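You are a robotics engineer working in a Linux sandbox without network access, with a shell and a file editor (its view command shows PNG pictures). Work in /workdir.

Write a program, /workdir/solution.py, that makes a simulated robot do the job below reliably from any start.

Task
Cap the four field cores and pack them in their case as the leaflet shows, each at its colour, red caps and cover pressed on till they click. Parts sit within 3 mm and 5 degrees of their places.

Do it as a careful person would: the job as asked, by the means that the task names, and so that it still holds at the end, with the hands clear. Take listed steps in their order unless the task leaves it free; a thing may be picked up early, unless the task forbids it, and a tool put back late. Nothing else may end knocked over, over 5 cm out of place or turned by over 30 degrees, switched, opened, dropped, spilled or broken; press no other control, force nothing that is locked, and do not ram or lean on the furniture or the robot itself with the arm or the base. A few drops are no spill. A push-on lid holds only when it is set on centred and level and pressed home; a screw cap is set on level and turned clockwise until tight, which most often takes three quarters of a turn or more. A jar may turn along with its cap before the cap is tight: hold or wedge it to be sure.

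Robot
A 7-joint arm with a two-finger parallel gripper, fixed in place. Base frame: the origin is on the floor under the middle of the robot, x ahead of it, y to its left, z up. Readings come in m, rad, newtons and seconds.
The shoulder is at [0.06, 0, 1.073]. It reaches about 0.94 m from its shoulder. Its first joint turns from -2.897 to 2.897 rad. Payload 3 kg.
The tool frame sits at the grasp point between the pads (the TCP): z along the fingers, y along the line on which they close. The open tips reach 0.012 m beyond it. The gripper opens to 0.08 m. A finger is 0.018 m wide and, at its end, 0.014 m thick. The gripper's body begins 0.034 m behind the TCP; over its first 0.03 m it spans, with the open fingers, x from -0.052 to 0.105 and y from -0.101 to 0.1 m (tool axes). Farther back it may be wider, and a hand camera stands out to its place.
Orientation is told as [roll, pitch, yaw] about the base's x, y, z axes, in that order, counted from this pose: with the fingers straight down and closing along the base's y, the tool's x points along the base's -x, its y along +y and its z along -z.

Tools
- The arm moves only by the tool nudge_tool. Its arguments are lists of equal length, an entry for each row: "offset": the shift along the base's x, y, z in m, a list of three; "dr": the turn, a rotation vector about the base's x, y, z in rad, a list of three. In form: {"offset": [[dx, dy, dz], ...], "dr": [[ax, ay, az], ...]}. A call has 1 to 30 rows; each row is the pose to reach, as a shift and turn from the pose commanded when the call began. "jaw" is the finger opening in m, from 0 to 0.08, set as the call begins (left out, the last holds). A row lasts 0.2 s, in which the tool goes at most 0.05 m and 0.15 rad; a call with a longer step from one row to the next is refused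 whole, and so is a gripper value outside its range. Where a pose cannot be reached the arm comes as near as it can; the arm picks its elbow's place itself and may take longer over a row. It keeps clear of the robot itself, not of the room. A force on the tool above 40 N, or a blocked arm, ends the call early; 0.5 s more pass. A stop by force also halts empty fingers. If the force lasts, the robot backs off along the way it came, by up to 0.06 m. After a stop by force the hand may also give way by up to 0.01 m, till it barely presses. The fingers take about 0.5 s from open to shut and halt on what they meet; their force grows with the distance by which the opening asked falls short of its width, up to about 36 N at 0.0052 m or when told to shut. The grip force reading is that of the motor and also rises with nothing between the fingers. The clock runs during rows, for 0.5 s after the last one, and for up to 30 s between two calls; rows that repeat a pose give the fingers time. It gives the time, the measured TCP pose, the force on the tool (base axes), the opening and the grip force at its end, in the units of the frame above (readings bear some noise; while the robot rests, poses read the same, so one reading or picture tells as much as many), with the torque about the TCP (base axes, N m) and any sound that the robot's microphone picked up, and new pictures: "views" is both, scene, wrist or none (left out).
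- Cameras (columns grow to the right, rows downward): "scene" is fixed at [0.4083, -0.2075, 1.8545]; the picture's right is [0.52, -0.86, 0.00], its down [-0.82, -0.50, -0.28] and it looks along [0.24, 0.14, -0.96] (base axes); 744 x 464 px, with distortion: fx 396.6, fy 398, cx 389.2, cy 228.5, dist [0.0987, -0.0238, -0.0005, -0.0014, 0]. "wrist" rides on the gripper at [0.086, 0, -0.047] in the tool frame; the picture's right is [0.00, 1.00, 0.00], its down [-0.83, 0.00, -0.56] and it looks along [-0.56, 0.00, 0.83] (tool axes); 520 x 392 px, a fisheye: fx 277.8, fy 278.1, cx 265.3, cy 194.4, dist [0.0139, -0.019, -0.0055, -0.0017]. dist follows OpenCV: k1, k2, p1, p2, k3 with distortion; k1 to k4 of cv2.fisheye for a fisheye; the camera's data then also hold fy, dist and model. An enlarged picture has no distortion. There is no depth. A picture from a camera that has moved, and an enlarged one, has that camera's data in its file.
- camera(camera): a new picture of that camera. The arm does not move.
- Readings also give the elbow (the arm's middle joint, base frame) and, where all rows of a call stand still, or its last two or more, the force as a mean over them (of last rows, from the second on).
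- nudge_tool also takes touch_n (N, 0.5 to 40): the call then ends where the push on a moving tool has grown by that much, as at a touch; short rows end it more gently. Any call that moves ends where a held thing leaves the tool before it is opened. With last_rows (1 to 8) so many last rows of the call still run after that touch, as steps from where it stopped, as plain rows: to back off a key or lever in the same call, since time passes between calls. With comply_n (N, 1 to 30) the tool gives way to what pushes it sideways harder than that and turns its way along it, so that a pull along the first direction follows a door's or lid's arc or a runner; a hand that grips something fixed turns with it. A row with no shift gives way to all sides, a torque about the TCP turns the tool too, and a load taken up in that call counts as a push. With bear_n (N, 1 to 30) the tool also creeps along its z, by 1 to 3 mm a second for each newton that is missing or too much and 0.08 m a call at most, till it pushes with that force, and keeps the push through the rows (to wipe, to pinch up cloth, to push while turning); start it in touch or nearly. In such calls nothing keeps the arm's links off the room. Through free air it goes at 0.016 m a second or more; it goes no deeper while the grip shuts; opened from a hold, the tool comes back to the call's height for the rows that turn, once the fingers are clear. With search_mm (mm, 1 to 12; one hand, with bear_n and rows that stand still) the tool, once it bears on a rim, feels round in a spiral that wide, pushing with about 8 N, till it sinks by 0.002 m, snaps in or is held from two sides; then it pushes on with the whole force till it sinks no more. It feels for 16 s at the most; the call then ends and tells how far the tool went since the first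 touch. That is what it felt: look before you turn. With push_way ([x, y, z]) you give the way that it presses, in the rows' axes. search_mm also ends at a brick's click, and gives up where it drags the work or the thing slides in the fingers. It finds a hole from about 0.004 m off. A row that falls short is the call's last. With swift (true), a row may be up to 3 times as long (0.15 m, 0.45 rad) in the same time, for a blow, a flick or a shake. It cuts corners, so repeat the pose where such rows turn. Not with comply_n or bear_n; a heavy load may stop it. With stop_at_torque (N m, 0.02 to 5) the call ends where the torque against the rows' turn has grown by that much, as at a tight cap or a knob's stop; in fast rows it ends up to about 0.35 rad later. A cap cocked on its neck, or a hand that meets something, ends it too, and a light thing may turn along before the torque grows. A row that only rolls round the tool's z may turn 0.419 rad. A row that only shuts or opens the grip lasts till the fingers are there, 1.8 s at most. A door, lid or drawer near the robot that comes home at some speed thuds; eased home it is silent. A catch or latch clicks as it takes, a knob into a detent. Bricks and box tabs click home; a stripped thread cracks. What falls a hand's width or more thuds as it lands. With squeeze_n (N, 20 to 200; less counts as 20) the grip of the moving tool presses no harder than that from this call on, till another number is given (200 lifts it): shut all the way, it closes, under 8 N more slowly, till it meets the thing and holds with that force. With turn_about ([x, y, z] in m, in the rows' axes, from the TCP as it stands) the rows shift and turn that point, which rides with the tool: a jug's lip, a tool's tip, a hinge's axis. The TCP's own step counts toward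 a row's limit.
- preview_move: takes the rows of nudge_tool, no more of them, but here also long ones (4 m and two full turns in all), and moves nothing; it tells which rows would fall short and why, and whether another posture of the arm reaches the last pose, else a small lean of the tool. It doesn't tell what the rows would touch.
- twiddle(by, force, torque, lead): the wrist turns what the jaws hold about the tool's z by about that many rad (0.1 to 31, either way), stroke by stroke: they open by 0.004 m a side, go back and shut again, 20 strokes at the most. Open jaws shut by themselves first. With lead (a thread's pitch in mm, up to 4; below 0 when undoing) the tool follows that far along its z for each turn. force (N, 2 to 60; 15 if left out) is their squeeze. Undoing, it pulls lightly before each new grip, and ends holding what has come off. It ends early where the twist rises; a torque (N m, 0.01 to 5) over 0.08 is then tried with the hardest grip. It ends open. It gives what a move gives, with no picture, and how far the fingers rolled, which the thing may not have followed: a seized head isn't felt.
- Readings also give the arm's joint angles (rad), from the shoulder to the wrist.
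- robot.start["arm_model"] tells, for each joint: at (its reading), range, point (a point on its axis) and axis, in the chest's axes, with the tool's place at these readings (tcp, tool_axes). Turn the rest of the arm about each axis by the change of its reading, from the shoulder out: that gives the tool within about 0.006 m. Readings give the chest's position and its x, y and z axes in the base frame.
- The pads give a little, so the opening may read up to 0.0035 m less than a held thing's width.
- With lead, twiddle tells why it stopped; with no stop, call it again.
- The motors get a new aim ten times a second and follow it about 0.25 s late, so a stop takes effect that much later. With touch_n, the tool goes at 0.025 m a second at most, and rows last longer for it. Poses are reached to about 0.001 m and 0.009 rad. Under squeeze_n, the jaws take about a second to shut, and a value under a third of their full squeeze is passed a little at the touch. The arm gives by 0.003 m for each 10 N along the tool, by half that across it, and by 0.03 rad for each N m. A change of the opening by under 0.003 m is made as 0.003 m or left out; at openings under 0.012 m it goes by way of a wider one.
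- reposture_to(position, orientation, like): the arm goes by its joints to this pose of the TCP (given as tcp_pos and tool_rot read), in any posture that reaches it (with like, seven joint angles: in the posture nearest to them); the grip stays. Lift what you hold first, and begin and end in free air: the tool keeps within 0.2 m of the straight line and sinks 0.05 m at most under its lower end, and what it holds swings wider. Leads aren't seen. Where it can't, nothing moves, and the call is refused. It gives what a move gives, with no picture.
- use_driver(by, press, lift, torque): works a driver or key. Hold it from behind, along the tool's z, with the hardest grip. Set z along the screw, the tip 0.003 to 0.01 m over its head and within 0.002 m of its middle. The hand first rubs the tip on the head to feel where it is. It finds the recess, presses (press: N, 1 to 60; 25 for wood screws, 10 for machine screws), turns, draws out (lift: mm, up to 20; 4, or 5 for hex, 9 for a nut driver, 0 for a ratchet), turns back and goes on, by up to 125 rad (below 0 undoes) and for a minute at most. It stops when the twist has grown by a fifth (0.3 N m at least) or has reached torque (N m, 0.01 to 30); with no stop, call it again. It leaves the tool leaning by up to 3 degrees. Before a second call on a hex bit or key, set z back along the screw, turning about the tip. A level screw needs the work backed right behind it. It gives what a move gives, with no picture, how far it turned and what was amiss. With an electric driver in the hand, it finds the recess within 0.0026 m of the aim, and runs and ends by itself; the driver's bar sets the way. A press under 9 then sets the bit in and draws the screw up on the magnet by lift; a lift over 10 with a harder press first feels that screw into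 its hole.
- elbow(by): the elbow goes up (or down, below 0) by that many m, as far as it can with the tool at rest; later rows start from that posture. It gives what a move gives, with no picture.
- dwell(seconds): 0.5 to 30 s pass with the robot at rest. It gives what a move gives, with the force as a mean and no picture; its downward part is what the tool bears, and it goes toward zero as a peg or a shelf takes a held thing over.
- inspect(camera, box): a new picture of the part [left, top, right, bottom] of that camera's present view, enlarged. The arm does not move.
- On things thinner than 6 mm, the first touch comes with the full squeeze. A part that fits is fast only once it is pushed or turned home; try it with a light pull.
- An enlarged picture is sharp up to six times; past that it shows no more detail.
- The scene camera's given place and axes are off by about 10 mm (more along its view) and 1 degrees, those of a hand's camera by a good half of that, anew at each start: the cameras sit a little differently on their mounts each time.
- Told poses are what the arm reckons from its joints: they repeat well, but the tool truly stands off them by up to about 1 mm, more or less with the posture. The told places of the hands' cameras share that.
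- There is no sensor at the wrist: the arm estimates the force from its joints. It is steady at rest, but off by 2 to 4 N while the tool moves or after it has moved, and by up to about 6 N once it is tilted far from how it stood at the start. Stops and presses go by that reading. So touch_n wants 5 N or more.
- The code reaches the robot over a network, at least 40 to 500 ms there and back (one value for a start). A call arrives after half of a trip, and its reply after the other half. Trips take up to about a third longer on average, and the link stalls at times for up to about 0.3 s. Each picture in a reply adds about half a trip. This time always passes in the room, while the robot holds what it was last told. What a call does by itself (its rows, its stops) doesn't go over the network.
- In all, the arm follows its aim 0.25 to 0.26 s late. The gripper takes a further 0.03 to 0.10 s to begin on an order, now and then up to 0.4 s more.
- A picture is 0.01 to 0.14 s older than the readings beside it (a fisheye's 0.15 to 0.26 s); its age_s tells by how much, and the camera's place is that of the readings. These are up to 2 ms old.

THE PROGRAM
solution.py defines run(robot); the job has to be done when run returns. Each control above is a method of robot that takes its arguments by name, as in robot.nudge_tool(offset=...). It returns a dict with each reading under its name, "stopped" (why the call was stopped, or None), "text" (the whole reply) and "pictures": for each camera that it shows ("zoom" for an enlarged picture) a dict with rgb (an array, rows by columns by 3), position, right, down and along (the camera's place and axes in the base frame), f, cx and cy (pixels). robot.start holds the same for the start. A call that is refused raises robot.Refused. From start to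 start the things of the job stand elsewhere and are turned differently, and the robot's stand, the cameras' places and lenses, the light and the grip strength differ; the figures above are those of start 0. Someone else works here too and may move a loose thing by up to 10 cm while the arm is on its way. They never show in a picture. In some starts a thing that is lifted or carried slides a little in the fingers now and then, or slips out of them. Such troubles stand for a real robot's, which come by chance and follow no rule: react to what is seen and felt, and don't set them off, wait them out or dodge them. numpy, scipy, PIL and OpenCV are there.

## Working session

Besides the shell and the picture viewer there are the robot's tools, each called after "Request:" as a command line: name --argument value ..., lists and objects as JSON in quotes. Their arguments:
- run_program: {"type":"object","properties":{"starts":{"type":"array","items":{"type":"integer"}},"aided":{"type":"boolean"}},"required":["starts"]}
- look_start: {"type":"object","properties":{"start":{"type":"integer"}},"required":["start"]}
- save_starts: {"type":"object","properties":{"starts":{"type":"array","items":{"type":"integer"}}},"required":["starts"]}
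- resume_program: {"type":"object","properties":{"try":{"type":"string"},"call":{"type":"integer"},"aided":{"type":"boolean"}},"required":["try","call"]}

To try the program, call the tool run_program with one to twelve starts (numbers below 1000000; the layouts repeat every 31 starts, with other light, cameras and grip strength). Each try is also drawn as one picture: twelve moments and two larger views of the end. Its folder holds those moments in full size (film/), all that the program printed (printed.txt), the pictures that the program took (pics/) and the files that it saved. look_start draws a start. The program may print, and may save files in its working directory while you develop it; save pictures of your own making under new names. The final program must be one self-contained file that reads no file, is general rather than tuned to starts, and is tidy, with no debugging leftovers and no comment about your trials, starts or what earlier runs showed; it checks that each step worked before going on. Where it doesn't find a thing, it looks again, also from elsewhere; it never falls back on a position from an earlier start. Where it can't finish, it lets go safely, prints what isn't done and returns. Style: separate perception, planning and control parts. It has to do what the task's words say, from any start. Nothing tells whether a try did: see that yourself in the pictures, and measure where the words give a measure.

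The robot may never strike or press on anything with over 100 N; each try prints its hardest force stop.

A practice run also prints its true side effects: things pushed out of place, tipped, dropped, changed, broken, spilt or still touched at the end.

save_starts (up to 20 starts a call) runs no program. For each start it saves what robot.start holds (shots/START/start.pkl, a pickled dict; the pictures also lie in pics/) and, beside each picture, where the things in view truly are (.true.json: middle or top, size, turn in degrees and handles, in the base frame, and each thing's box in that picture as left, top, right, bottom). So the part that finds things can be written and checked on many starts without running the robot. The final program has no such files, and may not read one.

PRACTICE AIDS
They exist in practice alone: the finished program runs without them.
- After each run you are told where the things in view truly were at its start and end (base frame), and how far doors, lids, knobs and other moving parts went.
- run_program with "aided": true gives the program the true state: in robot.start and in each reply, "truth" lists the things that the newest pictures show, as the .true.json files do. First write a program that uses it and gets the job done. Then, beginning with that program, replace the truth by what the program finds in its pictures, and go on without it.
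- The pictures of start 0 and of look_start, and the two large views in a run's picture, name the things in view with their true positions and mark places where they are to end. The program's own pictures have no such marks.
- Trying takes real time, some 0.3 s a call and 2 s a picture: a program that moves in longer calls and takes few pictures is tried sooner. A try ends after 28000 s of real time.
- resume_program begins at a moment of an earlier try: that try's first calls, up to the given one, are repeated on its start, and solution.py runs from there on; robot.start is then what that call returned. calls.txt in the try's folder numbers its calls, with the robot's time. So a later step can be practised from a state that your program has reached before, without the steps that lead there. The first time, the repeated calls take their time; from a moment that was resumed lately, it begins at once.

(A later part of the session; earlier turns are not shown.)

```bash
cd /workdir; cat src/a_head.py src/b_view.py src/c_case.py
```

```text
"""Cap four field cores and pack them in their case.

The leaflet's order is kept: foot caps into the wells, each core into the foot cap at its
colour (label to the front), red caps pressed on, the cover pressed on.

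Parts of this file: measures, perception, planning, control, and the job that joins them.
Lengths are in metres, angles in radians, forces in newtons.
"""
import contextlib
import functools
import itertools
from dataclasses import dataclass, field

import cv2
import numpy as np
from scipy.ndimage import maximum_filter
from scipy.optimize import least_squares, linear_sum_assignment
from scipy.signal import fftconvolve

# ======================================================================================
# Measures
# ======================================================================================

# The case. Its frame: origin in the middle of the deck, x along the row, y to the back.
DECK_HEIGHT = 0.024
DECK_HALF = (0.157, 0.043)
BASE_X, BASE_Y, BASE_TOP = 0.1672, (-0.0654, 0.0535), -0.0078
WELLS = (np.arange(4) - 1.5) * 0.076
WELL_MOUTH, WELL_BORE, WELL_CHAMFER, WELL_DEPTH = 0.031, 0.03025, 0.0012, 0.008
TAG_HALF, TAG_Y = 0.0241, (-0.0641, -0.0509)

# The cover. Its frame: origin in the middle of the handle's bar, x along the bar.
BAR_HALF = (0.054, 0.008, 0.007)
LEG_HALF, LEG_X = (0.007, 0.008, 0.008), 0.047
HANDLE_BEVEL = 0.002
SHELL_HALF, SHELL_HEIGHT = (0.162, 0.048), 0.063
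BAR_HEIGHT = 0.086

# The leaflet. Its frame: origin in the middle of its lower edge, y to the back.
LEAFLET_HALF_WIDTH, LEAFLET_TOP = 0.21, np.array([0, 0.135, 0.265])


@dataclass(frozen=True)
class Kind:
    """A sort of part. A round part's frame lies in its middle, z along its axis."""
    name: str
    radius: float       # half the width between the pads
    half: float         # from its frame down to its underside
    seat: float         # height of its underside over the deck, once in place
    rim: float          # height over the deck of the rim that it has to pass
    grip: float         # height of the TCP over its underside
    squeeze: float
    bevel: float = 0.0  # by how much its lower edge is cut back
    snaps: bool = False


FOOT = Kind("foot cap", 0.0294, 0.008, -0.008, 0.0, 0.0185, 24, 0.0003)
CORE = Kind("core", 0.0265, 0.025, -0.005, 0.009, 0.038, 36, 0.0006)
CAP = Kind("red cap", 0.0294, 0.0063, 0.0358, 0.045, 0.0145, 30, 0.0002, True)
COVER = Kind("cover", 0.008, BAR_HEIGHT, -0.008, 0.0, BAR_HEIGHT - 0.002, 36, snaps=True)
BELOW = {CORE: FOOT, CAP: CORE}
FOOT_BORE, FOOT_RIM = 0.0276, 0.0078
CORE_BORE, BAND_TOP, TEXT_HALF_ANGLE = 0.0251, 0.018, 0.53
# The F on a label: the bearings round it, and its strokes as (from, to, low, high).
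LETTER_BEARINGS = (-0.614, 0.016)
LETTER_STROKES = ((-0.494, -0.374, -0.0095, 0.008), (-0.494, -0.064, 0.005, 0.008),
                  (-0.494, -0.074, -0.0025, 0.0005))
# The cores' bands against the grey of the deck, as logs of red, green and blue less their mean.
# A label has the colour of the white band.
BANDS = np.array([[0.7, 0.4, -1.1], [-0.1, 0.36, -0.26], [-0.4, -0.06, 0.46], [0.16, 0.04, -0.2]])
YELLOW, GREEN, BLUE, WHITE = range(4)
BEARINGS = np.radians(np.arange(0, 360, 2))
PLAY, LABEL_PLAY = 0.003, 0.06     # how far a seated part may be off, and a core turned

# The robot. Hand boxes are (lowest corner, highest corner) in the tool frame.
SHOULDER = np.array([0.06, 0.0, 1.073])
UPPER_ARM, FOREARM, FOREARM_SKEW = 0.3266, 0.3928, 0.2116
WRIST_DROP, WRIST_OFFSET = 0.207, 0.088
ROLL_RANGE = (-1.9, 3.45)
JAW_OPEN, FINGER_TIP = 0.08, 0.012
CAMERA_AT, CAMERA_ALONG = np.array([0.086, 0, -0.047]), np.array([-0.56, 0, 0.83])
HAND_BOXES = (((-0.022, -0.103, -0.06), (0.022, 0.103, -0.034)),
              ((-0.032, -0.103, -0.16), (0.032, 0.103, -0.06)),
              ((-0.052, -0.02, -0.09), (-0.02, 0.02, -0.038)),
              ((0.02, -0.018, -0.1), (0.108, 0.018, -0.04)),
              ((-0.06, -0.06, -0.3), (0.06, 0.06, -0.11)))
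DOWN = np.diag([-1.0, 1.0, -1.0])
X, Y, Z = np.eye(3)


def finger_boxes(jaw):
    """The boxes that hold the two fingers at an opening."""
    steps = ((0.0, 0.014, -0.008, FINGER_TIP), (0.004, 0.02, -0.018, -0.008),
             (0.006, 0.027, -0.034, -0.018))
    return [((-0.0095, min(s * (jaw / 2 + a), s * (jaw / 2 + b)), z0),
             (0.0095, max(s * (jaw / 2 + a), s * (jaw / 2 + b)), z1))
            for s in (-1, 1) for a, b, z0, z1 in steps]


class Setback(Exception):
    """A step did not work; it may work at another try."""


class Stuck(Exception):
    """The job cannot go on."""


# ======================================================================================
# Geometry
# ======================================================================================

def unit(v):
    return v / (np.linalg.norm(v, axis=-1, keepdims=True) + 1e-12)


def wrap(angle):
    return (angle + np.pi) % (2 * np.pi) - np.pi


def heading(angle):
    return np.stack([np.cos(angle), np.sin(angle), np.zeros_like(angle, float)], -1)


def circle(count):
    return heading(np.linspace(0, 2 * np.pi, count, endpoint=False))


def turn(vector):
    """The rotation matrices of rotation vectors."""
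    vector = np.asarray(vector, float)
    angle = np.linalg.norm(vector, axis=-1)[..., None, None]
    k = np.cross(np.eye(3), unit(vector)[..., None, :])
    return np.eye(3) + np.sin(angle) * k + (1 - np.cos(angle)) * k @ k


def turn_vector(matrix):
    return cv2.Rodrigues(np.ascontiguousarray(matrix))[0].ravel()


def swing(a, b):
    """The rotation vector of the shortest turn from direction a to direction b."""
    axis = np.cross(a, b)
    if np.linalg.norm(axis) < 1e-9:
        return np.zeros(3) if a @ b > 0 else np.pi * unit(np.cross(a, X if abs(a[0]) < 0.9 else Y))
    return unit(axis) * np.arctan2(np.linalg.norm(axis), a @ b)


def grid(*axes):
    return np.stack(np.meshgrid(*axes, indexing="ij"), -1).reshape(-1, len(axes))


def spread(limit, step):
    """Values from -limit to limit, zero among them."""
    n = int(round(limit / step))
    return np.arange(-n, n + 1) * step


@dataclass
class Pose:
    """A place and axes (as columns); both may hold a stack of poses."""
    p: np.ndarray
    axes: np.ndarray = field(default_factory=lambda: np.eye(3))

    @staticmethod
    def level(p, yaw):
        return Pose(np.asarray(p, float), turn(np.multiply.outer(yaw, Z)))

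    def __matmul__(self, other):
        return Pose(self.p + (self.axes @ other.p[..., None])[..., 0], self.axes @ other.axes)

    def __getitem__(self, i):
        return Pose(self.p[i], self.axes[i])

    def inverse(self):
        return Pose(-self.p @ self.axes, self.axes.T)

    def out(self, points):
        """Points of this frame, told in the outer frame."""
        points = np.asarray(points, float)
        origin = self.p[..., None, :] if self.p.ndim > 1 else self.p
        return points @ np.swapaxes(self.axes, -1, -2) + origin

    def into(self, points):
        return (points - self.p) @ self.axes

    def moved(self, step):
        """This pose shifted and turned along its own axes by (x, y, z, rx, ry, rz)."""
        return self @ Pose(step[..., :3], turn(step[..., 3:]))

    @property
    def yaw(self):
        return np.arctan2(self.axes[1, 0], self.axes[0, 0])

    @property
    def tilt(self):
        return np.arccos(np.clip(self.axes[2, 2], -1, 1))


def box_points(low, high, step):
    """Points on the faces of a box."""
    points = grid(*[np.linspace(a, b, int(np.ceil((b - a) / step)) + 1) for a, b in zip(low, high)])
    return points[(np.isclose(points, low) | np.isclose(points, high)).any(1)]


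@dataclass
class Body:
    """A box, or a cylinder along its z, given by its half sizes."""
    pose: Pose
    half: tuple
    round: bool = False
    clear: bool = False     # whether the camera sees through it

    def distance(self, points):
        q = abs(self.pose.into(points))
        if self.round:
            q = np.stack([np.hypot(q[..., 0], q[..., 1]), q[..., 2]], -1) - self.half[1:]
        else:
            q = q - self.half
        return np.linalg.norm(np.maximum(q, 0), axis=-1) + np.minimum(q.max(-1), 0)

    def skin(self, step=0.02):
        """Points on its surface."""
        if not self.round:
            return self.pose.out(box_points(np.negative(self.half), self.half, step))
        ring = self.half[0] * circle(24)
        return self.pose.out(np.concatenate([ring + z * self.half[2] * Z for z in (-1, 0, 1)]))

    def may_hide(self, point, eye):
        """False if a plane parts this body from both the point and the eye."""
        distance = self.distance(point)
        away = unit(self.distance(point + 1e-4 * np.eye(3)) - distance)
        return distance + away @ (eye - point) < 0.03


def box(pose, low, high, clear=False):
    return Body(pose @ Pose(np.add(low, high) / 2), tuple(np.subtract(high, low) / 2), clear=clear)


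def home_of(kind, well):
    """A part's place in the case's frame."""
    return np.array([0 if kind is COVER else WELLS[well], 0, kind.seat + kind.half])


def bodies_of(kind, pose):
    if kind is not COVER:
        return [Body(pose, (kind.radius, kind.radius, kind.half), True)]
    roof = SHELL_HEIGHT - BAR_HEIGHT
    return [box(pose, (-SHELL_HALF[0], -SHELL_HALF[1], -BAR_HEIGHT), (*SHELL_HALF, roof), clear=True),
            box(pose, (-BAR_HALF[0], -BAR_HALF[1], roof), BAR_HALF)]


# ======================================================================================
# Perception: pictures, and fitting a shape's edges to them
# ======================================================================================

class View:
    """One picture with its camera. The mount is the error of the camera's told pose."""

    def __init__(self, picture, mount):
        self.rgb = picture["rgb"]
        self.size = np.array(self.rgb.shape[1::-1])
        u, _, vt = np.linalg.svd(np.column_stack([picture[k] for k in ("right", "down", "along")]))
        self.told = Pose(np.array(picture["position"], float), u @ vt)
        self.focal = np.array([picture["f"], picture.get("fy", picture["f"])])
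        self.centre = np.array([picture["cx"], picture["cy"]])
        self.model, self.dist = picture.get("model"), picture.get("dist")
        self.smooth = cv2.GaussianBlur(self.rgb.astype(np.float32), (0, 0), 0.8)
        self.clear = np.zeros(self.rgb.shape[:2], np.uint8)
        self.clear[3:-3, 3:-3] = 1
        if self.model == "fisheye":
            rows, columns = np.indices(self.clear.shape)
            self.clear[np.hypot(columns - self.centre[0], rows - self.centre[1]) > 1.08 * self.focal[0]] = 0
        self.layers = {}
        self.set_mount(mount)

    def set_mount(self, mount):
        self.camera = self.told.moved(mount)

    def project(self, points):
        q = self.camera.into(points)
        if self.model == "fisheye":
            r = np.hypot(q[..., 0], q[..., 1]) + 1e-12
            angle = np.minimum(np.arctan2(r, q[..., 2]), 1.3)
            bent = angle * np.polyval([*self.dist[3::-1], 1], angle ** 2)
            xy = q[..., :2] * (bent / r)[..., None]
        else:
            xy = np.clip(q[..., :2] / np.maximum(q[..., 2:], 1e-4), -2, 2)
            if self.model:
                k1, k2, _, _, k3 = self.dist
                xy = xy * np.polyval([k3, k2, k1, 1], np.minimum((xy ** 2).sum(-1), 2))[..., None]
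        return xy * self.focal + self.centre

    def layer(self, name):
        """The picture in one of the terms in which edges are looked for; all stay above zero."""
        if name not in self.layers:
            red, green, blue = np.moveaxis(self.smooth, 2, 0)
            self.layers[name] = {"light": lambda: (red + green + blue) / 3 + 25,
                                 "blue": lambda: blue + 25,
                                 "unred": lambda: 200 * (green + 6) / (red + green + 12),
                                 "colour": lambda: self.smooth + 25}[name]()
        return self.layers[name]

    @staticmethod
    def read(image, pixels, how=cv2.INTER_LINEAR):
        flat = pixels.reshape(-1, 2).astype(np.float32)
        maps = np.pad(flat, ((0, 1024 - len(flat) % 1024), (0, 0))).reshape(-1, 1024, 2)
        values = cv2.remap(image, maps, None, how).reshape(-1, *image.shape[2:])[:len(flat)]
        return values.reshape(pixels.shape[:-1] + image.shape[2:])

    def shows(self, pixels, mask=None):
        return self.read(self.clear if mask is None else mask, pixels, cv2.INTER_NEAREST) > 0

    def without(self, bodies):
        """The mask of clear pixels, less those that the bodies cover."""
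        mask = self.clear.copy()
        for body in bodies:
            points = body.skin()
            ahead = points[self.camera.into(points)[:, 2] > 0.005]
            if len(ahead) > 2:
                hull = cv2.convexHull(np.round(self.project(ahead)).astype(np.int32))
                cv2.fillConvexPoly(mask, hull, 0)
                cv2.polylines(mask, [hull], True, 0, 7)
        return mask

    def hiders(self, bodies, point):
        return [body for body in bodies if body.may_hide(point, self.camera.p)]

    def pixel_size(self, point):
        return np.linalg.norm(point - self.camera.p, axis=-1) / self.focal[0]


@dataclass
class Edges:
    """Points on a shape's edges in its own frame. The layer grows along `outward`; on the
    layer "colour" it may change either way."""
    layer: str
    points: np.ndarray
    along: np.ndarray
    outward: np.ndarray
    valid: np.ndarray


def join(parts):
    """One set of edges for each layer."""
    joined = []
    for layer in dict.fromkeys(e.layer for e in parts):
        same = [e for e in parts if e.layer == layer]
        joined.append(Edges(layer, *[np.concatenate([getattr(e, k) for e in same], -2)
                                     for k in ("points", "along", "outward")],
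                            np.concatenate([e.valid for e in same], -1)))
    return joined


def edges(layer, eye, points, along, outward, valid=True):
    """Edges with all arrays brought to one shape, for one eye or a stack of eyes."""
    arrays = np.broadcast_arrays(points, along, outward, eye[..., None, :])[:3]
    return Edges(layer, *arrays, np.broadcast_to(valid, arrays[0].shape[:-1]))


def stretch(a, b, count):
    """Points evenly between two ends, and their direction."""
    a, b = np.asarray(a, float), np.asarray(b, float)
    return a + (np.arange(count)[:, None] + 1) / (count + 1) * (b - a), unit(b - a)


def rectangle(xs, ys, z, counts):
    """The sides of a level rectangle: points, direction, outward."""
    for y, outward in zip(ys, (-Y, Y)):
        yield *stretch((xs[0], y, z), (xs[1], y, z), counts[0]), outward
    for x, outward in zip(xs, (-X, X)):
        yield *stretch((x, ys[0], z), (x, ys[1], z), counts[1]), outward


def case_shape(eye):
    parts = [edges("light", eye, p, t, -n) for p, t, n in
             rectangle((-DECK_HALF[0], DECK_HALF[0]), (-DECK_HALF[1], DECK_HALF[1]), 0, (48, 16))]
    ring = circle(40)
< truncated lines 378-411 >
...ith the rim round its soil for the upper end."""
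    return join([*soil_shape(eye), *outline(CORE, eye)[1:]])


def soil_shape(eye):
    """The rim round a core's soil."""
    ring = circle(100)
    return [edges("blue", eye, CORE_BORE * ring + CORE.half * Z, np.cross(Z, ring), ring,
                  eye[..., 2:] > CORE.half + 0.1 * np.hypot(eye[..., :1], eye[..., 1:2]))]


def band_shape(eye):
    """The upper edge of a core's band, which the shadow of a held cap does not shift."""
    ring = circle(160)
    facing = (ring * unit((eye[..., None, :] - CORE.radius * ring) * (X + Y))).sum(-1)
    return [edges("colour", eye, CORE.radius * ring + BAND_TOP * Z, np.cross(Z, ring), Z, facing > 0.15)]


def rim_shape(eye):
    """The rim of a foot cap, which shows also against a dark well: the inner edge of its near
    half and the outer edge of its far half."""
    ring = circle(120)
    near = (ring * (eye[..., None, :] - FOOT.radius * ring)).sum(-1) > 0
    radius = np.where(near, FOOT_BORE, FOOT.radius)[..., None]
    return [edges("light", eye, radius * ring + FOOT_RIM * Z, np.cross(Z, ring), ring)]


def crosses_box(points, eye, centre, half):
    """Whether the lines through an eye and points pass through a box."""
    ray = eye - points
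    ray = np.where(abs(ray) < 1e-9, 1e-9, ray)
    a, b = (centre - half - points) / ray, (centre + half - points) / ray
    return np.minimum(a, b).max(-1) < np.maximum(a, b).min(-1)


def handle_shape(eye):
    """The outline of the cover's handle: a bar on two legs, all with rounded edges."""
    leg_z = -BAR_HALF[2] - LEG_HALF[2]
    boxes = [(np.zeros(3), np.array(BAR_HALF))]
    boxes += [(np.array([x, 0, leg_z]), np.array(LEG_HALF)) for x in (-LEG_X, LEG_X)]
    parts, eyes = [], eye[..., None, :]
    for centre, half in boxes:
        inner = half - HANDLE_BEVEL
        for k, s1, s2 in itertools.product(range(3), (-1, 1), (-1, 1)):
            along, n1, n2 = np.eye(3)[k], s1 * np.eye(3)[k - 1], s2 * np.eye(3)[k - 2]
            middle = centre + (n1 + n2) * inner
            points, _ = stretch(middle - along * inner, middle + along * inner,
                                30 if inner[k] > 0.02 else 5)
            outward = unit(np.cross(along, eyes - points))
            outward = outward * np.sign(outward @ (n1 + n2))[..., None]
            valid = (outward @ n1 > -0.02) & (outward @ n2 > -0.02)
            points = points + HANDLE_BEVEL * outward
            for other, other_half in boxes:
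                if other is not centre:
                    valid = valid & ~crosses_box(points + 0.001 * outward, eyes, other, other_half)
            parts.append(edges("light", eye, points, along, outward, valid))
    return join(parts)


def leaflet_shape(eye):
    """The lower edge of the leaflet and the lower part of its sides."""
    side, up = LEAFLET_HALF_WIDTH * X, 0.6 * LEAFLET_TOP
    return join([edges("blue", eye, *stretch(s * side, s * side + up, 20), -s * X) for s in (-1, 1)]
                + [edges("blue", eye, *stretch(-side, side, 30), unit(up))])


def shape_of(kind):
    return {COVER: handle_shape, CORE: core_shape}.get(kind, lambda eye: join(outline(kind, eye)))


def close_shape(kind):
    """The edges by which a part is measured from close by."""
    return rim_shape if kind is FOOT else shape_of(kind)


def edge_normals(view, points, along, outward):
    """Where edge points lie in a picture, and the outward direction there."""
    pixels = view.project(points)
    normals = unit(view.project(points + 1e-4 * along) - pixels)[..., ::-1] * (1, -1)
    side = ((view.project(points + 1e-4 * outward) - pixels) * normals).sum(-1, keepdims=True)
    return pixels, normals * np.sign(side)


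def contrast(views, shape, poses, gap, thin=1, full=0.4):
    """For each of a stack of poses, how clearly the pictures show the shape's edges, to within
    a gap: 0 for not at all, 1 for all over."""
    total, count = np.zeros(len(poses.p)), np.zeros(len(poses.p))
    for view, start in itertools.product(views, range(0, len(poses.p), 1000)):
        some = slice(start, start + 1000)
        batch = poses[some]
        eye = ((view.camera.p - batch.p)[:, None] @ batch.axes)[:, 0]
        for e in shape(eye):
            used = np.flatnonzero(e.valid.any(0))[::thin]
            if not len(used):
                continue
            points, across = e.points[:, used], gap * e.outward[:, used]
            inner, outer = (view.project(batch.out(points + s * across)) for s in (-1, 1))
            inside, outside = (view.read(view.layer(e.layer), x) for x in (inner, outer))
            step = 2 * (outside - inside) / (outside + inside + 1)
            if e.layer == "colour":
                step = abs(step).max(-1)
            seen = e.valid[:, used] & view.shows(inner) & view.shows(outer)
            total[some] += (np.clip(step / full, -1, 1) * seen).sum(1)
            count[some] += seen.sum(1)
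    return total / np.maximum(count, max(0.6 * count.max(), 1))


def find_edges(view, shape, pose, reach, mask):
    """Search across each edge point for the edge in the picture. Gives the points, their pull
    (pixels for each metre of shift), the edge's offset in pixels and whether there was one."""
    found = []
    span = max(2.0, reach / view.pixel_size(pose.p))
    offsets = spread(span + 1, 0.5)
    for e in shape(pose.into(view.camera.p)):
        points = pose.out(e.points[e.valid])
        pixels, normals = edge_normals(view, points, e.along[e.valid] @ pose.axes.T,
                                       e.outward[e.valid] @ pose.axes.T)
        seen = view.shows(pixels + 2 * normals, mask) & view.shows(pixels - 2 * normals, mask)
        if not seen.any():
            continue
        points, pixels, normals = points[seen], pixels[seen], normals[seen]
        line = pixels[:, None] + offsets[:, None] * normals[:, None]
        profile = view.read(view.layer(e.layer), line)
        slope = (profile[:, 2:] - profile[:, :-2]) / (profile.mean(1, keepdims=True) + 1)
        if e.layer == "colour":
            slope = np.linalg.norm(slope, axis=-1) / 2
        slope = slope * view.shows(line[:, 1:-1], mask)
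        a, b, c = slope[:, :-2], slope[:, 1:-1], slope[:, 2:]
        merit = b * ((b >= a) & (b >= c)) * np.exp(-0.5 * (offsets[2:-2] / span) ** 2)
        k, i = merit.argmax(1), np.arange(len(points))
        a, b, c = a[i, k], b[i, k], c[i, k]
        offset = offsets[2:-2][k] + 0.25 * (a - c) / np.minimum(a - 2 * b + c, -1e-6)
        pull = np.stack([((view.project(points + 1e-5 * d) - pixels) * normals).sum(1) / 1e-5
                         for d in np.eye(3)], 1)
        found.append((points, pull, offset, (merit[i, k] > 0) & (b > 0.02)))
    return [np.concatenate(x) for x in zip(*found)] if found else None


@dataclass
class Fit:
    pose: Pose
    support: float      # share of the edge points in view that lie on an edge
    count: int          # edge points in view
    mount: np.ndarray


def fit_edges(views, shape, pose, leeway, reaches, hidden=(), mount=None, slop=0.0005):
    """Move a shape till its edges lie on those in the pictures. The leeway tells how far each
    of its six freedoms may be off the first pose; a reach is how far a round searches; within
    the slop a point counts as lying on an edge. Blur may swell the shape. With a mount, the
    camera's mount is fitted too."""
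    prior = pose
    masks = [view.without(hidden) for view in views]
    stiffness = 1 / (np.array([*leeway, 0.3, *[0.01] * 3, *[0.02] * 3]) + 1e-7) ** 2
    n = 7 if mount is None else 13
    support, count = 0.0, 0
    for reach in reaches:
        rows, offsets, near, count = [], [], [], 0
        for view, mask in zip(views, masks):
            found = find_edges(view, shape, pose, reach, mask)
            if found is None:
                continue
            count += len(found[0])
            points, pull, offset = (x[found[3]] for x in found[:3])
            camera = view.camera
            rows.append(np.hstack([
                pull @ pose.axes, np.cross(points - pose.p, pull) @ pose.axes, np.ones((len(pull), 1)),
                -pull @ camera.axes, -np.cross(points - camera.p, pull) @ camera.axes]))
            offsets.append(offset)
            near.append(np.full(len(offset), max(0.8, slop / view.pixel_size(pose.p))))
        if sum(map(len, offsets)) < 12:
            return Fit(pose, 0.0, count, mount)
        rows, offsets = np.vstack(rows)[:, :n], np.concatenate(offsets)
        off = prior.inverse() @ pose
        off = np.concatenate([off.p, turn_vector(off.axes), [0], np.zeros(6) if mount is None else mount])
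        step = np.zeros(n)
        for _ in range(10):
            miss = offsets - rows @ step
            weight = 1 / (1 + (miss / max(0.6, 2 * np.median(abs(miss)))) ** 2) ** 2
            step = np.linalg.solve(rows.T @ (rows * weight[:, None]) + np.diag(stiffness[:n]),
                                   rows.T @ (weight * offsets) - (stiffness * off)[:n])
        support = (abs(offsets - rows @ step) < np.concatenate(near)).sum() / count
        pose = pose.moved(step[:6])
        if mount is not None:
            mount = mount + step[7:]
            for view in views:
                view.set_mount(mount)
    return Fit(pose, support, count, mount)


def fit_near(view, shape, pose, limits, step, leeway, hidden=()):
    """Find a shape within limits (along its own x, y, z) of a pose."""
    poses = pose.moved(grid(*[spread(limit, step) for limit in limits], [0], [0], [0]))
    first = poses[contrast([view], shape, poses, 0.7 * step, thin=2).argmax()]
    return fit_edges([view], shape, first, leeway, np.geomspace(1.5 * step, 0.0015, 5), hidden)


def share_in_view(view, shape, pose, hidden):
    """The share of a shape's outline that a picture could show."""
    points = np.concatenate([e.points[e.valid] for e in shape(pose.into(view.camera.p))])
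    return view.shows(view.project(pose.out(points)), view.without(hidden)).mean()


# ======================================================================================
# Perception: the case
# ======================================================================================

def case_template(step):
    """How bright and how grey the case is, seen from above."""
    x, y = np.meshgrid(spread(0.18, step), spread(0.078, step))
    bright, grey = np.full(x.shape, 0.5), np.zeros(x.shape)
    base = (abs(x) < BASE_X) & (y > BASE_Y[0]) & (y < BASE_Y[1])
    bright[base], grey[base] = -0.3, 0.5
    bright[(abs(x) < DECK_HALF[0]) & (abs(y) < DECK_HALF[1])] = 0.4
    for well in WELLS:
        bright[np.hypot(x - well, y) < WELL_MOUTH] = -0.1
        bright[(abs(x - well) < TAG_HALF) & (y > TAG_Y[0]) & (y < TAG_Y[1])] = 0.4
    return cv2.GaussianBlur(np.dstack([bright, grey]).astype(np.float32), (0, 0), 0.8)


def find_case(view, heights=np.arange(0.67, 0.87, 0.03), stacks=lambda case: ()):
    """The case's pose from one picture, or None. Its deck lies near one of the heights, and
    the stacks in it hide some of it."""
    step, count = 0.005, 110
    template = case_template(step)
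    red, _, blue = np.moveaxis(view.smooth + 4, 2, 0)
    image = np.dstack([np.log(view.smooth.max(2) + 25), np.clip(np.log(blue / red), -0.8, 0.3)])
    offsets = np.stack(np.meshgrid(*[spread(count * step, step)] * 2), -1) @ np.eye(2, 3)
    dither = (0.05 * (np.indices(offsets.shape[:2]).sum(0) % 2)).astype(np.float32)
    sight = view.camera.axes[:, 2]
    guesses = []
    for height in heights:
        middle = view.camera.p + sight * (height - view.camera.p[2]) / sight[2]
        pixels = view.project(middle + offsets)
        plan, seen = view.read(image, pixels), view.shows(pixels)
        plan[~seen] = plan[seen].mean(0)
        best = (-np.inf, None)
        for yaw in np.radians(np.arange(0, 360, 5)):
            warp = cv2.getRotationMatrix2D((count, count), np.degrees(yaw), 1)
            turned = cv2.warpAffine(plan, warp, plan.shape[:2], borderMode=cv2.BORDER_REPLICATE)
            match = sum(cv2.matchTemplate(turned[..., c] + dither, template[..., c].copy(),
                                          cv2.TM_CCOEFF_NORMED) for c in (0, 1))
            _, score, _, at = cv2.minMaxLoc(match)
            if score > best[0]:
                xy = (np.add(at, np.array(template.shape[1::-1]) // 2) - count) * step
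                best = (score, Pose.level(Pose.level(middle, yaw).out([*xy, 0]), yaw))
        guesses.append(best)
    fits = [fit_edges([view], case_shape, pose, (0.02, 0.02, 0.03, 0.01, 0.01, 0.1),
                      (0.008, 0.006, 0.004, 0.003, 0.002, 0.002), stacks(pose))
            for _, pose in sorted(guesses, key=lambda g: -g[0])[:3]]
    best = max(fits, key=lambda f: f.support * min(f.count, 300))
    return Pose.level(best.pose.p, best.pose.yaw) if best.support > 0.6 and best.count > (150 if stacks(best.pose) else 250) else None


def calibrate(views, case):
    """The case's pose and the camera's mount, from pictures of the case from several sides."""
    fits = [fit_near(view, case_shape, case, (0.025,) * 3, 0.005, (0.03,) * 6) for view in views]
    good = [(view, fit) for view, fit in zip(views, fits) if fit.support > 0.6 and fit.count > 150]
    if len(good) < 4:
        raise Setback("the case shows in too few pictures")
    marks = grid((-0.1, 0.1), (-0.04, 0.04), [0])

    def misses(x):
        seen = [view.told.moved(x[:6]) @ view.camera.inverse() @ fit.pose for view, fit in good]
        true = Pose.level(case.p + x[6:9], case.yaw + x[9])
        return np.concatenate([(pose.out(marks) - true.out(marks)).ravel() for pose in seen] + [0.05 * x])

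    x = least_squares(misses, np.zeros(10), loss="soft_l1", f_scale=0.002).x
    for view in views:
        view.set_mount(x[:6])
    fit = fit_edges(views, case_shape, Pose.level(case.p + x[6:9], case.yaw + x[9]),
                    (0.02, 0.02, 0.02, 0, 0, 0.05), (0.004, 0.003, 0.002, 0.002, 0.0015), mount=x[:6])
    a_well_off = fit.pose.moved(grid(np.diff(WELLS)[0] * spread(1, 1), *[[0]] * 5))
    if fit.support < 0.65 or contrast(views, case_shape, a_well_off, 0.002).argmax() != 1:
        raise Setback("the pictures of the case disagree")
    return fit


def chroma(colours):
    """Colours with their brightness taken out."""
    logs = np.log(colours + 8)
    return logs - logs.mean(-1, keepdims=True)


def read_case(views, case):
    """The chroma of the deck, which is grey, and the colour of the tag at each well."""
    def chroma_at(points):
        pixels = [view.project(case.out(points)) for view in views]
        return chroma(np.median(np.concatenate(
            [view.read(view.smooth, at)[view.shows(at)] for view, at in zip(views, pixels)]), 0))

    grey = chroma_at(grid(spread(0.14, 0.01), (-0.037, 0.037), [0]))
    tags = np.array([chroma_at(grid(x + spread(0.016, 0.004), [np.mean(TAG_Y)], [BASE_TOP])) for x in WELLS])
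    return grey, linear_sum_assignment((((tags - grey)[:, None] - BANDS) ** 2).sum(2))[1]
```

```bash
cd /workdir; cat src/d_parts.py src/e_fallen.py
```

```text
# ======================================================================================
# Perception: the loose things
# ======================================================================================

def plan_view(view, layer, height, step, limit):
    """A picture laid onto a level plane: the plane's points, the layer there and what shows."""
    middle = view.camera.p + 0.1 * view.camera.axes[:, 2]
    points = np.stack(np.meshgrid(*[spread(limit, step)] * 2), -1) @ np.eye(2, 3) + [*middle[:2], height]
    pixels = view.project(points)
    return points, view.read(view.layer(layer), pixels), view.shows(pixels).astype(np.float32)


def darker_within(plan, seen, inner, *outers):
    """At each place, by how much an inner patch is darker than the darkest of some outer ones."""
    means, enough = [], True
    for patch in (inner, *outers):
        kernel = (patch / patch.sum()).astype(np.float32)
        total, share = fftconvolve(np.stack([plan * seen, seen]), kernel[None], "same", axes=(1, 2))
        means.append(np.maximum(total / np.maximum(share, 0.1), 1))
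        enough = enough & (share > 0.6)
    return np.log(np.min(means[1:], 0) / means[0]) * enough


def peaks(score, least, apart, most):
    """The places of the highest peaks of a score."""
    at = np.argwhere((score == maximum_filter(score, apart)) & (score > least))
    return [tuple(i) for i in at[np.argsort(-score[tuple(at.T)])[:most]]]


def guess_round(view, kind, floor):
    """Places on a level floor where the upper face of a round part may show."""
    layer, radius = {FOOT: ("light", FOOT.radius), CAP: ("unred", CAP.radius), CORE: ("blue", CORE_BORE)}[kind]
    points, plan, seen = plan_view(view, layer, floor + 2 * kind.half, 0.004, 0.5)
    r = np.hypot(*np.meshgrid(*[spread(0.04, 0.004)] * 2)) - radius
    score = darker_within(plan, seen, (r < -0.002) & (r > -0.014), (r > 0.001) & (r < 0.008))
    return [Pose(points[at] - kind.half * Z) for at in peaks(score, 0.17, 9, 30)]


def guess_cover(view, floor):
    """Poses over a level floor in which the bar of the cover's handle may show."""
    points, plan, seen = plan_view(view, "light", floor + BAR_HEIGHT, 0.003, 0.36)
    xy = np.stack(np.meshgrid(*[spread(0.069, 0.003)] * 2), -1) @ np.eye(2, 3)
    yaws, scores = np.radians(np.arange(0, 180, 6)), []
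    for yaw in yaws:
        u, v, _ = np.moveaxis(abs(xy @ turn(yaw * Z)), -1, 0)
        scores.append(darker_within(plan, seen, (u < 0.05) & (v < 0.006),
                                    (u < 0.036) & (v > 0.013) & (v < 0.022),
                                    (u > 0.059) & (u < 0.068) & (v < 0.008)))
    best = np.argmax(scores, 0)
    return [Pose.level(points[at], yaws[best[at]]) for at in peaks(np.max(scores, 0), 0.25, 11, 5)]


def face_fits(view, kind, pose, grey):
    """Whether a round part's upper face has its sort's look: black, red or speckled soil."""
    points = grid(spread(0.016, 0.002), spread(0.016, 0.002), [kind.half])
    pixels = view.project(pose.out(points[np.hypot(*points.T[:2]) < 0.016]))
    colours = view.read(view.smooth, pixels)[view.shows(pixels)]
    if len(colours) < 30:
        return False
    red, green, _ = chroma(np.median(colours, 0)) - grey
    light = np.log(colours.sum(1) + 42)
    speckle = np.median(abs(light - np.median(light)))
    note("face", kind.name, pose.p, red - green, speckle) #D
    return {FOOT: abs(red - green) < 0.2, CAP: red - green > 0.5,
            CORE: 0.06 < red - green < 0.7 and speckle > 0.025}[kind]


def coarseness(view, point):
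    """How much of a level face at a point one pixel spans."""
    return view.pixel_size(point) / max(unit(view.camera.p - point)[2], 0.01)


def confirm(view, kind, pose, bodies, grey):
    """The exact pose of an upright part that is near a guessed pose, or None."""
    shape, hidden = shape_of(kind), view.hiders(bodies, pose.p)
    if coarseness(view, pose.p) > 0.003 or share_in_view(view, shape, pose, hidden) < 0.6:
        return None
    leeway = (0.01, 0.01, 0, 0, 0, 0.1 if kind is COVER else 0)
    fit = fit_near(view, shape, pose, (0.008, 0.008, 0), 0.002, leeway, hidden)
    clear = contrast([view], shape, fit.pose.moved(np.zeros((1, 6))), 0.002)[0]
    note("confirm", kind.name, fit.pose.p, fit.support, clear) #D
    if fit.support < (0.5 if kind is CORE else 0.7) or clear < 0.55:
        return None
    return fit.pose if kind is COVER or face_fits(view, kind, fit.pose, grey) else None


def fit_leaflet(view, pose):
    fit = fit_edges([view], leaflet_shape, pose, (0.02, 0.02, 0, 0, 0, 0.1), (0.012, 0.008, 0.005, 0.003))
    note("leaflet", fit.pose.p, fit.pose.yaw, fit.support, fit.count) #D
    return fit.pose if fit.support > 0.6 and fit.count > 35 else None


def find_leaflet(view, case):
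    """The pose of the leaflet, which stands somewhere behind the case, or None."""
    poses = case.moved(grid(spread(0.24, 0.012), 0.26 + spread(0.156, 0.012), [-DECK_HEIGHT],
                            [0], [0], spread(0.45, 0.05)))
    return fit_leaflet(view, poses[contrast([view], leaflet_shape, poses, 0.008, thin=2).argmax()])


def find_letter(view, middle, mask):
    """The bearing of an upright core's label, going by the F on it, and how coarsely the picture
    shows that; None if it does not show."""
    def sheet(bearings, heights):
        return np.meshgrid(np.arange(*bearings, np.radians(0.5)), np.arange(*heights, 0.0005))

    bearing, height = sheet(LETTER_BEARINGS, (-0.0105, 0.0095))
    letter = np.float32(np.any([(bearing > a) & (bearing < b) & (height > low) & (height < high)
                                for a, b, low, high in LETTER_STROKES], 0))
    sight = view.camera.p - middle
    bearing, height = sheet(np.arctan2(sight[1], sight[0]) + np.array([-1.15, 1.15]), (-0.013, 0.012))
    pixels = view.project(middle + CORE.radius * heading(bearing) + height[..., None] * Z)
    dark = -np.log(view.read(view.smooth, pixels).max(2) + 10)
    match = cv2.matchTemplate(dark, cv2.GaussianBlur(letter, (0, 0), 2), cv2.TM_CCOEFF_NORMED)
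    hidden = cv2.matchTemplate(np.float32(~view.shows(pixels, mask)), np.ones_like(letter), cv2.TM_CCORR)
    _, score, _, (column, _) = cv2.minMaxLoc(np.where(hidden < 20, match, 0))
    label = bearing[0, column] - LETTER_BEARINGS[0]
    note("letter", label, score) #D
    return (label, side_grain(view, middle, label + np.mean(LETTER_BEARINGS))) if score > 0.72 else None


def side_grain(view, middle, bearings):
    """How much of a core's side one pixel spans at these bearings."""
    points = middle + CORE.radius * heading(bearings)
    facing = (unit(view.camera.p - points) * heading(bearings)).sum(-1)
    return np.where(facing > 0.3, view.pixel_size(points) / np.maximum(facing, 0.3), np.inf)


class Side:
    """What the pictures have shown of a core's side, in one column for each bearing."""
    HEIGHTS = np.linspace(-0.01, 0.009, 15)

    def __init__(self):
        self.colours = np.zeros((len(self.HEIGHTS), len(BEARINGS), 3))
        self.grain = np.full(len(BEARINGS), np.inf)
        self.label, self.label_grain = None, np.inf

    def add(self, view, middle, hidden):
        mask, grain = view.without(hidden), side_grain(view, middle, BEARINGS)
        pixels = view.project(middle + CORE.radius * heading(BEARINGS) + self.HEIGHTS[:, None, None] * Z)
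        better = (grain < np.minimum(self.grain, 0.004)) & view.shows(pixels, mask).all(0)
        self.colours[:, better] = view.read(view.smooth, pixels)[:, better]
        self.grain[better] = grain[better]
        letter = find_letter(view, middle, mask)
        if letter and letter[1] < self.label_grain:
            self.label, self.label_grain = letter

    def band(self, grey):
        """The colour of the band, or None while too little of it has shown."""
        columns = chroma(np.median(self.colours, 0))[np.isfinite(self.grain)] - grey
        votes = np.bincount(np.linalg.norm(columns[:, None] - BANDS, axis=2).argmin(1), minlength=len(BANDS))
        if votes[:WHITE].max() >= 12:
            return int(votes[:WHITE].argmax())
        return WHITE if votes[WHITE] > 55 else None

    def likeliest_label(self):
        """The label's bearing; till it has been read, where some ink or nothing yet has shown."""
        if self.label is not None:
            return self.label
        value = self.colours.max(2) + 10
        ink = np.clip((1 - value.min(0) / value.max(0) - 0.14) / 0.2, 0, 1)
        apart = abs(wrap(BEARINGS[:, None] - BEARINGS))
        cost = (abs(ink - (apart < TEXT_HALF_ANGLE)) * (self.grain < 0.003)).sum(1)
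        likely = cost < cost.min() + 1.5
        return BEARINGS[(likely * (np.maximum(1 - apart, 0) @ likely)).argmax()]


@dataclass(eq=False)
class Part:
    kind: Kind
    pose: Pose
    grain: float = np.inf       # how coarse the picture was that gave the pose
    misses: int = 0             # pictures in a row that should have shown it and did not
    side: Side = field(default_factory=Side)
    well: int = None            # where it is seated
    fallen: bool = False        # whether it lies otherwise than upright on the table

    def bodies(self):
        return bodies_of(self.kind, self.pose)


class Scene:
    """What is known of the table, kept up to date with every picture."""

    def __init__(self, case, grey, tags):
        self.case, self.grey, self.tags = case, grey, tags
        self.table = case.p[2] - DECK_HEIGHT
        self.leaflet = None
        self.case_lost = False
        self.loose = []
        self.seated = []            # their poses are told in the case's frame
        self.ground = [case.p]      # points that are known to lie over the table

    def seat(self, kind, well, yaw=0.0):
        """Where a part belongs; the yaw counts from the case's."""
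        return self.case @ Pose.level(home_of(kind, well), yaw)

    def fixed_bodies(self):
        bodies = [box(self.case, (-BASE_X, BASE_Y[0], -DECK_HEIGHT), (BASE_X, BASE_Y[1], BASE_TOP)),
                  box(self.case, (-DECK_HALF[0], -DECK_HALF[1], BASE_TOP), (*DECK_HALF, 0))]
        if self.leaflet:
            sheet = self.leaflet @ Pose(np.zeros(3), turn(swing(Z, unit(LEAFLET_TOP))))
            bodies.append(box(sheet, (-LEAFLET_HALF_WIDTH, 0, 0),
                              (LEAFLET_HALF_WIDTH, 0.04, np.linalg.norm(LEAFLET_TOP))))
        return bodies + self.stacks()

    def stacks(self, case=None):
        return [body for part in self.seated for body in bodies_of(part.kind, (case or self.case) @ part.pose)]

    def bodies(self, *but):
        return self.fixed_bodies() + self.loose_bodies(*but)

    def loose_bodies(self, *but):
        return [body for part in self.loose if part not in but for body in part.bodies()]

    def of_kind(self, kind):
        return [part for part in self.loose if part.kind is kind and not part.fallen]

    def over_table(self, places):
        """How far places lie within the part of the table on which things have been seen."""
        hull = cv2.convexHull(np.float32(self.ground)[:, :2].copy())
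        return np.array([cv2.pointPolygonTest(hull, tuple(place[:2]), True) for place in places])

    def stand(self, kind, pose):
        """Take note of a part that stands on the table."""
        self.loose.append(Part(kind, Pose.level([*pose.p[:2], self.table + kind.half], pose.yaw)))

    def wanted(self, kind):
        return (1 if kind is COVER else len(WELLS)) - sum(part.kind is kind for part in self.seated)

    def follow_case(self, view, held=(), least_shift=0.0):
        """Keep up with the case, which is loose. Gives its pose as this picture has it, which takes
        out the arm's error at this spot; None if the picture does not show it there."""
        if self.at(COVER, None):
            return None
        hidden = [body for body in (*self.stacks(), *self.loose_bodies(), *held) if not body.clear]
        fit = fit_edges([view], case_shape, self.case, (0.004, 0.004, 0.001, 0, 0, 0.02),
                        (0.005, 0.003, 0.002, 0.001), hidden)
        note("case", self.case.into(fit.pose.p), wrap(fit.pose.yaw - self.case.yaw), fit.support, fit.count) #D
        if fit.count > 60:
            self.case_lost = fit.support < 0.35
        if fit.count < 30 or fit.support < 0.6:
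            return None
        if np.linalg.norm((fit.pose.p - self.case.p)[:2]) >= least_shift:
            self.case = Pose.level([*fit.pose.p[:2], self.case.p[2]], fit.pose.yaw)
        return fit.pose

    def at(self, kind, well):
        """The part of a sort that is seated at a well, or None."""
        return next((part for part in self.seated if part.kind is kind and part.well == well), None)

    def sight_seated(self, view, part, case, held=()):
        """Keep up with a seated part, which has some play. Gives its pose as this picture has it,
        or None if the picture does not show it within that play."""
        place = case @ part.pose
        others = [body for body in self.stacks() if np.linalg.norm((body.pose.p - place.p)[:2]) > 0.03]
        hidden = [] if part.kind is COVER else view.hiders(others, place.p)
        pose = measure_seated(view, part.kind, place, [*hidden, *held], shaded=bool(held))
        if pose is None or np.linalg.norm((case.into(pose.p) - home_of(part.kind, part.well))[:2]) > PLAY:
            return None
        part.pose = case.inverse() @ pose
        return pose

    def sight_seat(self, view, kind, well, yaw, held):
        """A part's seat as this picture has it: on the part below, else in the case. None if
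        the picture shows neither. Through the cover only the red caps show well."""
        if kind is COVER:
            return self.seat(kind, well, yaw) if self.caps_show(view, held) else None
        case = self.follow_case(view, held)
        seat = (case or self.case) @ Pose.level(home_of(kind, well), yaw)
        if kind in BELOW:
            below = self.at(BELOW[kind], well)
            seen = self.sight_seated(view, below, case or self.case, held)
            seat.p[:2] = (case or self.case).out(below.pose.p)[:2]
            if seen:
                return seat
        return case and seat

    def caps_show(self, view, held):
        """Whether a picture shows the seated red caps where they are taken to be."""
        view.clear = view.without([body for body in held if not body.clear])
        scores = [contrast([view], shape_of(CAP), (self.case @ part.pose).moved(np.zeros((1, 6))), 0.003, full=0.04)[0]
                  for part in self.seated if part.kind is CAP]
        note("caps", scores) #D
        return max(scores) > 0.6

    def label_errors(self, views):
        """For each well, by how much its core is turned from having its label to the front."""
        errors = {}
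        for well in range(len(WELLS)):
            top = self.at(CAP, well) or self.at(CORE, well)
            view = min(views, key=lambda view: view.pixel_size(self.case.out(top.pose.p)))
            core = self.seat(CORE, well)
            core.p[:2] = (measure_seated(view, top.kind, self.case @ top.pose) or core).p[:2]
            letter = find_letter(view, core.p, view.clear)
            errors[well] = letter and wrap(letter[0] + np.pi / 2 - self.case.yaw)
        return errors

    def update(self, view, but=None):
        """Take in what a picture shows, but for one sort of part."""
        self.follow_case(view, least_shift=0.003)
        if not self.leaflet or (share_in_view(view, leaflet_shape, self.leaflet, ()) > 0.6
                                and not fit_leaflet(view, self.leaflet)):
            self.leaflet = find_leaflet(view, self.case) or self.leaflet
        bodies = self.fixed_bodies()
        for kind in (COVER, CORE, CAP, FOOT):
            if self.wanted(kind) and kind is not but:
                self.merge(view, kind, self.detect(view, kind, bodies))
                bodies += [body for part in self.of_kind(kind) if not part.misses for body in part.bodies()]

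    def detect(self, view, kind, bodies):
        """The poses of the parts of one sort that a picture shows standing on the table."""
        def confirmed(guesses):
            free = [pose for pose in guesses
                    if min(body.distance(pose.p) for body in bodies) > kind.radius - 0.012]
            return [pose for pose in (confirm(view, kind, pose, bodies, self.grey) for pose in free) if pose]

        if kind is not COVER:
            return confirmed(guess_round(view, kind, self.table))
        return (confirmed([part.pose for part in self.of_kind(COVER)])
                or confirmed(guess_cover(view, self.table))[:1])

    def merge(self, view, kind, poses):
        """Match what a picture shows with what is known; a part that has moved counts as new."""
        seen = []
        for pose in poses:
            near = [part for part in self.of_kind(kind) if np.linalg.norm(part.pose.p - pose.p) < 0.012]
            part = near[0] if near else Part(kind, pose)
            grain = coarseness(view, pose.p)
            if grain < 1.3 * part.grain or np.linalg.norm(part.pose.p - pose.p) > 4 * grain:
                part.pose, part.grain = pose, grain
            part.misses = 0
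            self.loose = [other for other in self.loose if np.linalg.norm(other.pose.p - pose.p) > 0.045]
            self.loose.append(part)
            self.ground.append(pose.p)
            seen.append((part, pose))
        for part, pose in seen if kind is CORE else ():
            part.side.add(view, pose.p, view.hiders(self.bodies(part), pose.p))
        for part in self.of_kind(kind):
            if all(part is not other for other, _ in seen) and coarseness(view, part.pose.p) < 0.002:
                hidden = view.hiders(self.bodies(part), part.pose.p)
                part.misses += share_in_view(view, shape_of(kind), part.pose, hidden) > 0.85
        for part in sorted(self.of_kind(kind), key=lambda p: (p.misses, p.grain))[self.wanted(kind):]:
            if part.misses:
                self.loose.remove(part)


def measure_loose(view, part, hidden):
    """The pose of a part that the fingers are about to take, or None if it has gone."""
    leeway = (0.01, 0.01, 0, 0, 0, 0.1 * (part.kind is COVER))
    fit = fit_edges([view], shape_of(part.kind), part.pose, leeway, (0.005, 0.003, 0.002, 0.002), hidden,
                    slop=0.0005 if part.kind is COVER else 0.0015)
    note("loose", part.kind.name, fit.pose.p - part.pose.p, fit.support, fit.count) #D
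    return fit.pose if fit.support > 0.65 and np.linalg.norm(fit.pose.p - part.pose.p) < 0.005 else None


def measure_held(view, kind, pose, hand):
    """The pose of a held part, which may have slid or swung between the pads, or None. A swing
    that is too small to be told from the error of the measurement is left out."""
    shape, reaches = close_shape(kind), (0.003, 0.002, 0.0015, 0.001)
    twist = Pose.level(np.zeros(3), (kind is not COVER) * (pose.inverse() @ hand @ Pose(np.zeros(3), DOWN)).yaw)
    start, leeway = pose @ twist, (0.01, 0.001, 0.01, 0.01, 0.1, 0.005 * (kind is COVER))
    fit = fit_edges([view], shape, start, leeway, reaches)
    if fit.support < 0.75:
        slides = start.moved(grid(spread(0.016, 0.002), [0], spread(0.016, 0.002), [0], spread(0.4, 0.08), [0]))
        first = slides[contrast([view], shape, slides, 0.0015, thin=2).argmax()]
        wide = fit_edges([view], shape, first, leeway, reaches)
        note("wide", (start.inverse() @ wide.pose).p, wide.pose.tilt, wide.support, wide.count) #D
        fit = wide if wide.support > fit.support + 0.15 else fit
    note("held", kind.name, (start.inverse() @ fit.pose).p, fit.pose.tilt, fit.support, fit.count) #D
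    if fit.support < 0.55:
        return None
    swung = abs(turn_vector(start.axes.T @ fit.pose.axes)[1]) > 0.04
    return fit.pose @ twist.inverse() if swung else Pose(fit.pose.p, pose.axes)


def measure_seated(view, kind, seat, hidden=(), shaded=False):
    """The pose of a part that lies level and at full depth in its seat, or None."""
    leeway = (0.002, 0.002, 0, 0, 0, 0.02 * (kind is COVER))
    shape = close_shape(kind) if kind is not CORE else band_shape if shaded else soil_shape
    fit = fit_edges([view], shape, seat, leeway, (0.002, 0.002, 0.0015, 0.001), hidden)
    note("seated", kind.name, seat.into(fit.pose.p), fit.support, fit.count) #D
    return fit.pose if fit.support > 0.55 and fit.count > 20 else None
# ======================================================================================
# Perception: a part that has fallen and may lie in any way
# ======================================================================================

def tube_shape(eye):
    """A core's edges, alike for either end: its outline, its band and the rims round its soil."""
    def upper_half(eye):
        return [*soil_shape(eye), *band_shape(eye)]

    over = np.array([1, -1, -1])
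    lower = [Edges(e.layer, e.points * over, e.along * over, e.outward * over, e.valid)
             for e in upper_half(eye * over)]
    return join([*outline(CORE, eye), *upper_half(eye), *lower])


def scatter(kind, start, distance, table, dice):
    """Poses in which a part may have come to rest, about a distance from where it fell."""
    count = int(1.2e6 * distance)
    if kind is COVER:
        turns = dice.normal(size=(count, 3)) * (0.5, 0.1, 0.15)
    else:
        tilts = np.clip(dice.uniform(-0.3, np.pi / 2 + 0.8 * (kind is CORE), count), 0, np.pi / 2)
        turns = tilts[:, None] * heading(dice.uniform(0, 2 * np.pi, count))
    poses = Pose.level(np.zeros(3), start.yaw) @ Pose(np.zeros((count, 3)), turn(turns))
    skin = np.concatenate([body.skin(1) for body in bodies_of(kind, Pose(np.zeros(3)))])
    heights = table - (poses.axes[:, 2] @ skin.T).min(1) + np.maximum(dice.uniform(-0.05, 0.075, count), 0)
    places = start.p[:2] + distance * dice.normal(size=(count, 2))
    return Pose(np.column_stack([places, heights]), poses.axes)


def find_fallen(views, kind, start, distance, scene):
    """The pose of a part that fell from a pose, or None. Many random poses are rated; at each
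    of the likeliest spots the best are shaken, ever less, toward the edges in the pictures."""
    dice = np.random.default_rng(len(scene.ground))
    shape, bodies = tube_shape if kind is CORE else shape_of(kind), scene.bodies()
    nearest = min(kind.half, kind.radius) - (kind.rim - kind.seat) - 0.002

    def scores(poses, gap):
        free = np.min([body.distance(poses.p) for body in bodies], 0) > nearest
        return contrast(views, shape, poses, gap, thin=3, full=0.7) * free

    def refine(poses):
        for gap in np.geomspace(0.005, 0.0015, 8):
            steps = dice.normal(size=(len(poses.p), 30, 6)) * gap * (0.7, 0.7, 0.7, 30, 30, 10)
            steps[:, 0] = 0
            shaken = poses[np.repeat(np.arange(len(steps)), 30)].moved(steps.reshape(-1, 6))
            score = scores(shaken, gap).reshape(-1, 30)
            best = np.argsort(-score.max(1))[:int(0.75 * len(score)) + 1]
            poses = shaken[30 * best + score.argmax(1)[best]]
        leeway = (0.01, 0.01, 0.01, 0.2, 0.2, 0.2 * (kind is COVER))
        note("spot", poses[0].p, score.max()) #D
        return [fit_edges(views, shape, poses[i], leeway, (0.003, 0.002, 0.0015, 0.0015))
                for i in range(2) if score.max() > (0.28 if kind is CORE else 0.45)]

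    poses, fits = scatter(kind, start, distance, scene.table, dice), []
    poses = poses[np.argsort(-scores(poses, 0.005))]
    for _ in range(5):
        near = np.linalg.norm((poses.p - poses.p[0])[:, :2], axis=1) < 0.035
        fits += refine(poses[near][:40])
        poses = poses[~near]
    fit = max(fits, key=lambda fit: fit.support * min(fit.count, 150 * len(views)), default=None)
    fit and note("fallen", kind.name, fit.pose.p, fit.pose.axes[:, 2], fit.support, fit.count, np.round([f.support for f in fits], 2)) #D
    return fit.pose if fit and fit.support > 0.5 else None


def turned_over(pose):
    return pose @ Pose(np.zeros(3), turn(np.pi * X))


def upright_votes(views, kind, pose):
    """Whether a round part's top is the top of this pose: a vote above or below zero from each
    picture that shows an end at a slant. Soil and a cap's hollow look rough, other ends smooth."""
    least, rough_end = {FOOT: (0.009, 1), CORE: (0.013, 1), CAP: (0.007, -1)}[kind]
    x, y = np.meshgrid(*[spread(0.03, 0.001)] * 2)
    votes = []
    for view, (end, frame) in itertools.product(views, ((1, pose), (-1, turned_over(pose)))):
        pixels = view.project(frame.out(np.dstack([x, y, np.full(x.shape, kind.half)])))
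        inside = np.uint8((np.hypot(x, y) < kind.radius - 0.003) & view.shows(pixels))
        inside = cv2.erode(inside, np.ones((7, 7), np.uint8)) > 0
        if 0.45 < unit(frame.into(view.camera.p))[2] < 0.96 and inside.sum() > 600:
            light = cv2.GaussianBlur(np.log(view.read(view.smooth, pixels)[..., 0] + 40), (0, 0), 1.3)
            roughness = np.percentile(abs(cv2.Laplacian(light, cv2.CV_32F))[inside], 92)
            votes.append(end * rough_end * np.log(roughness / least))
    note("votes", votes) #D
    return votes
```

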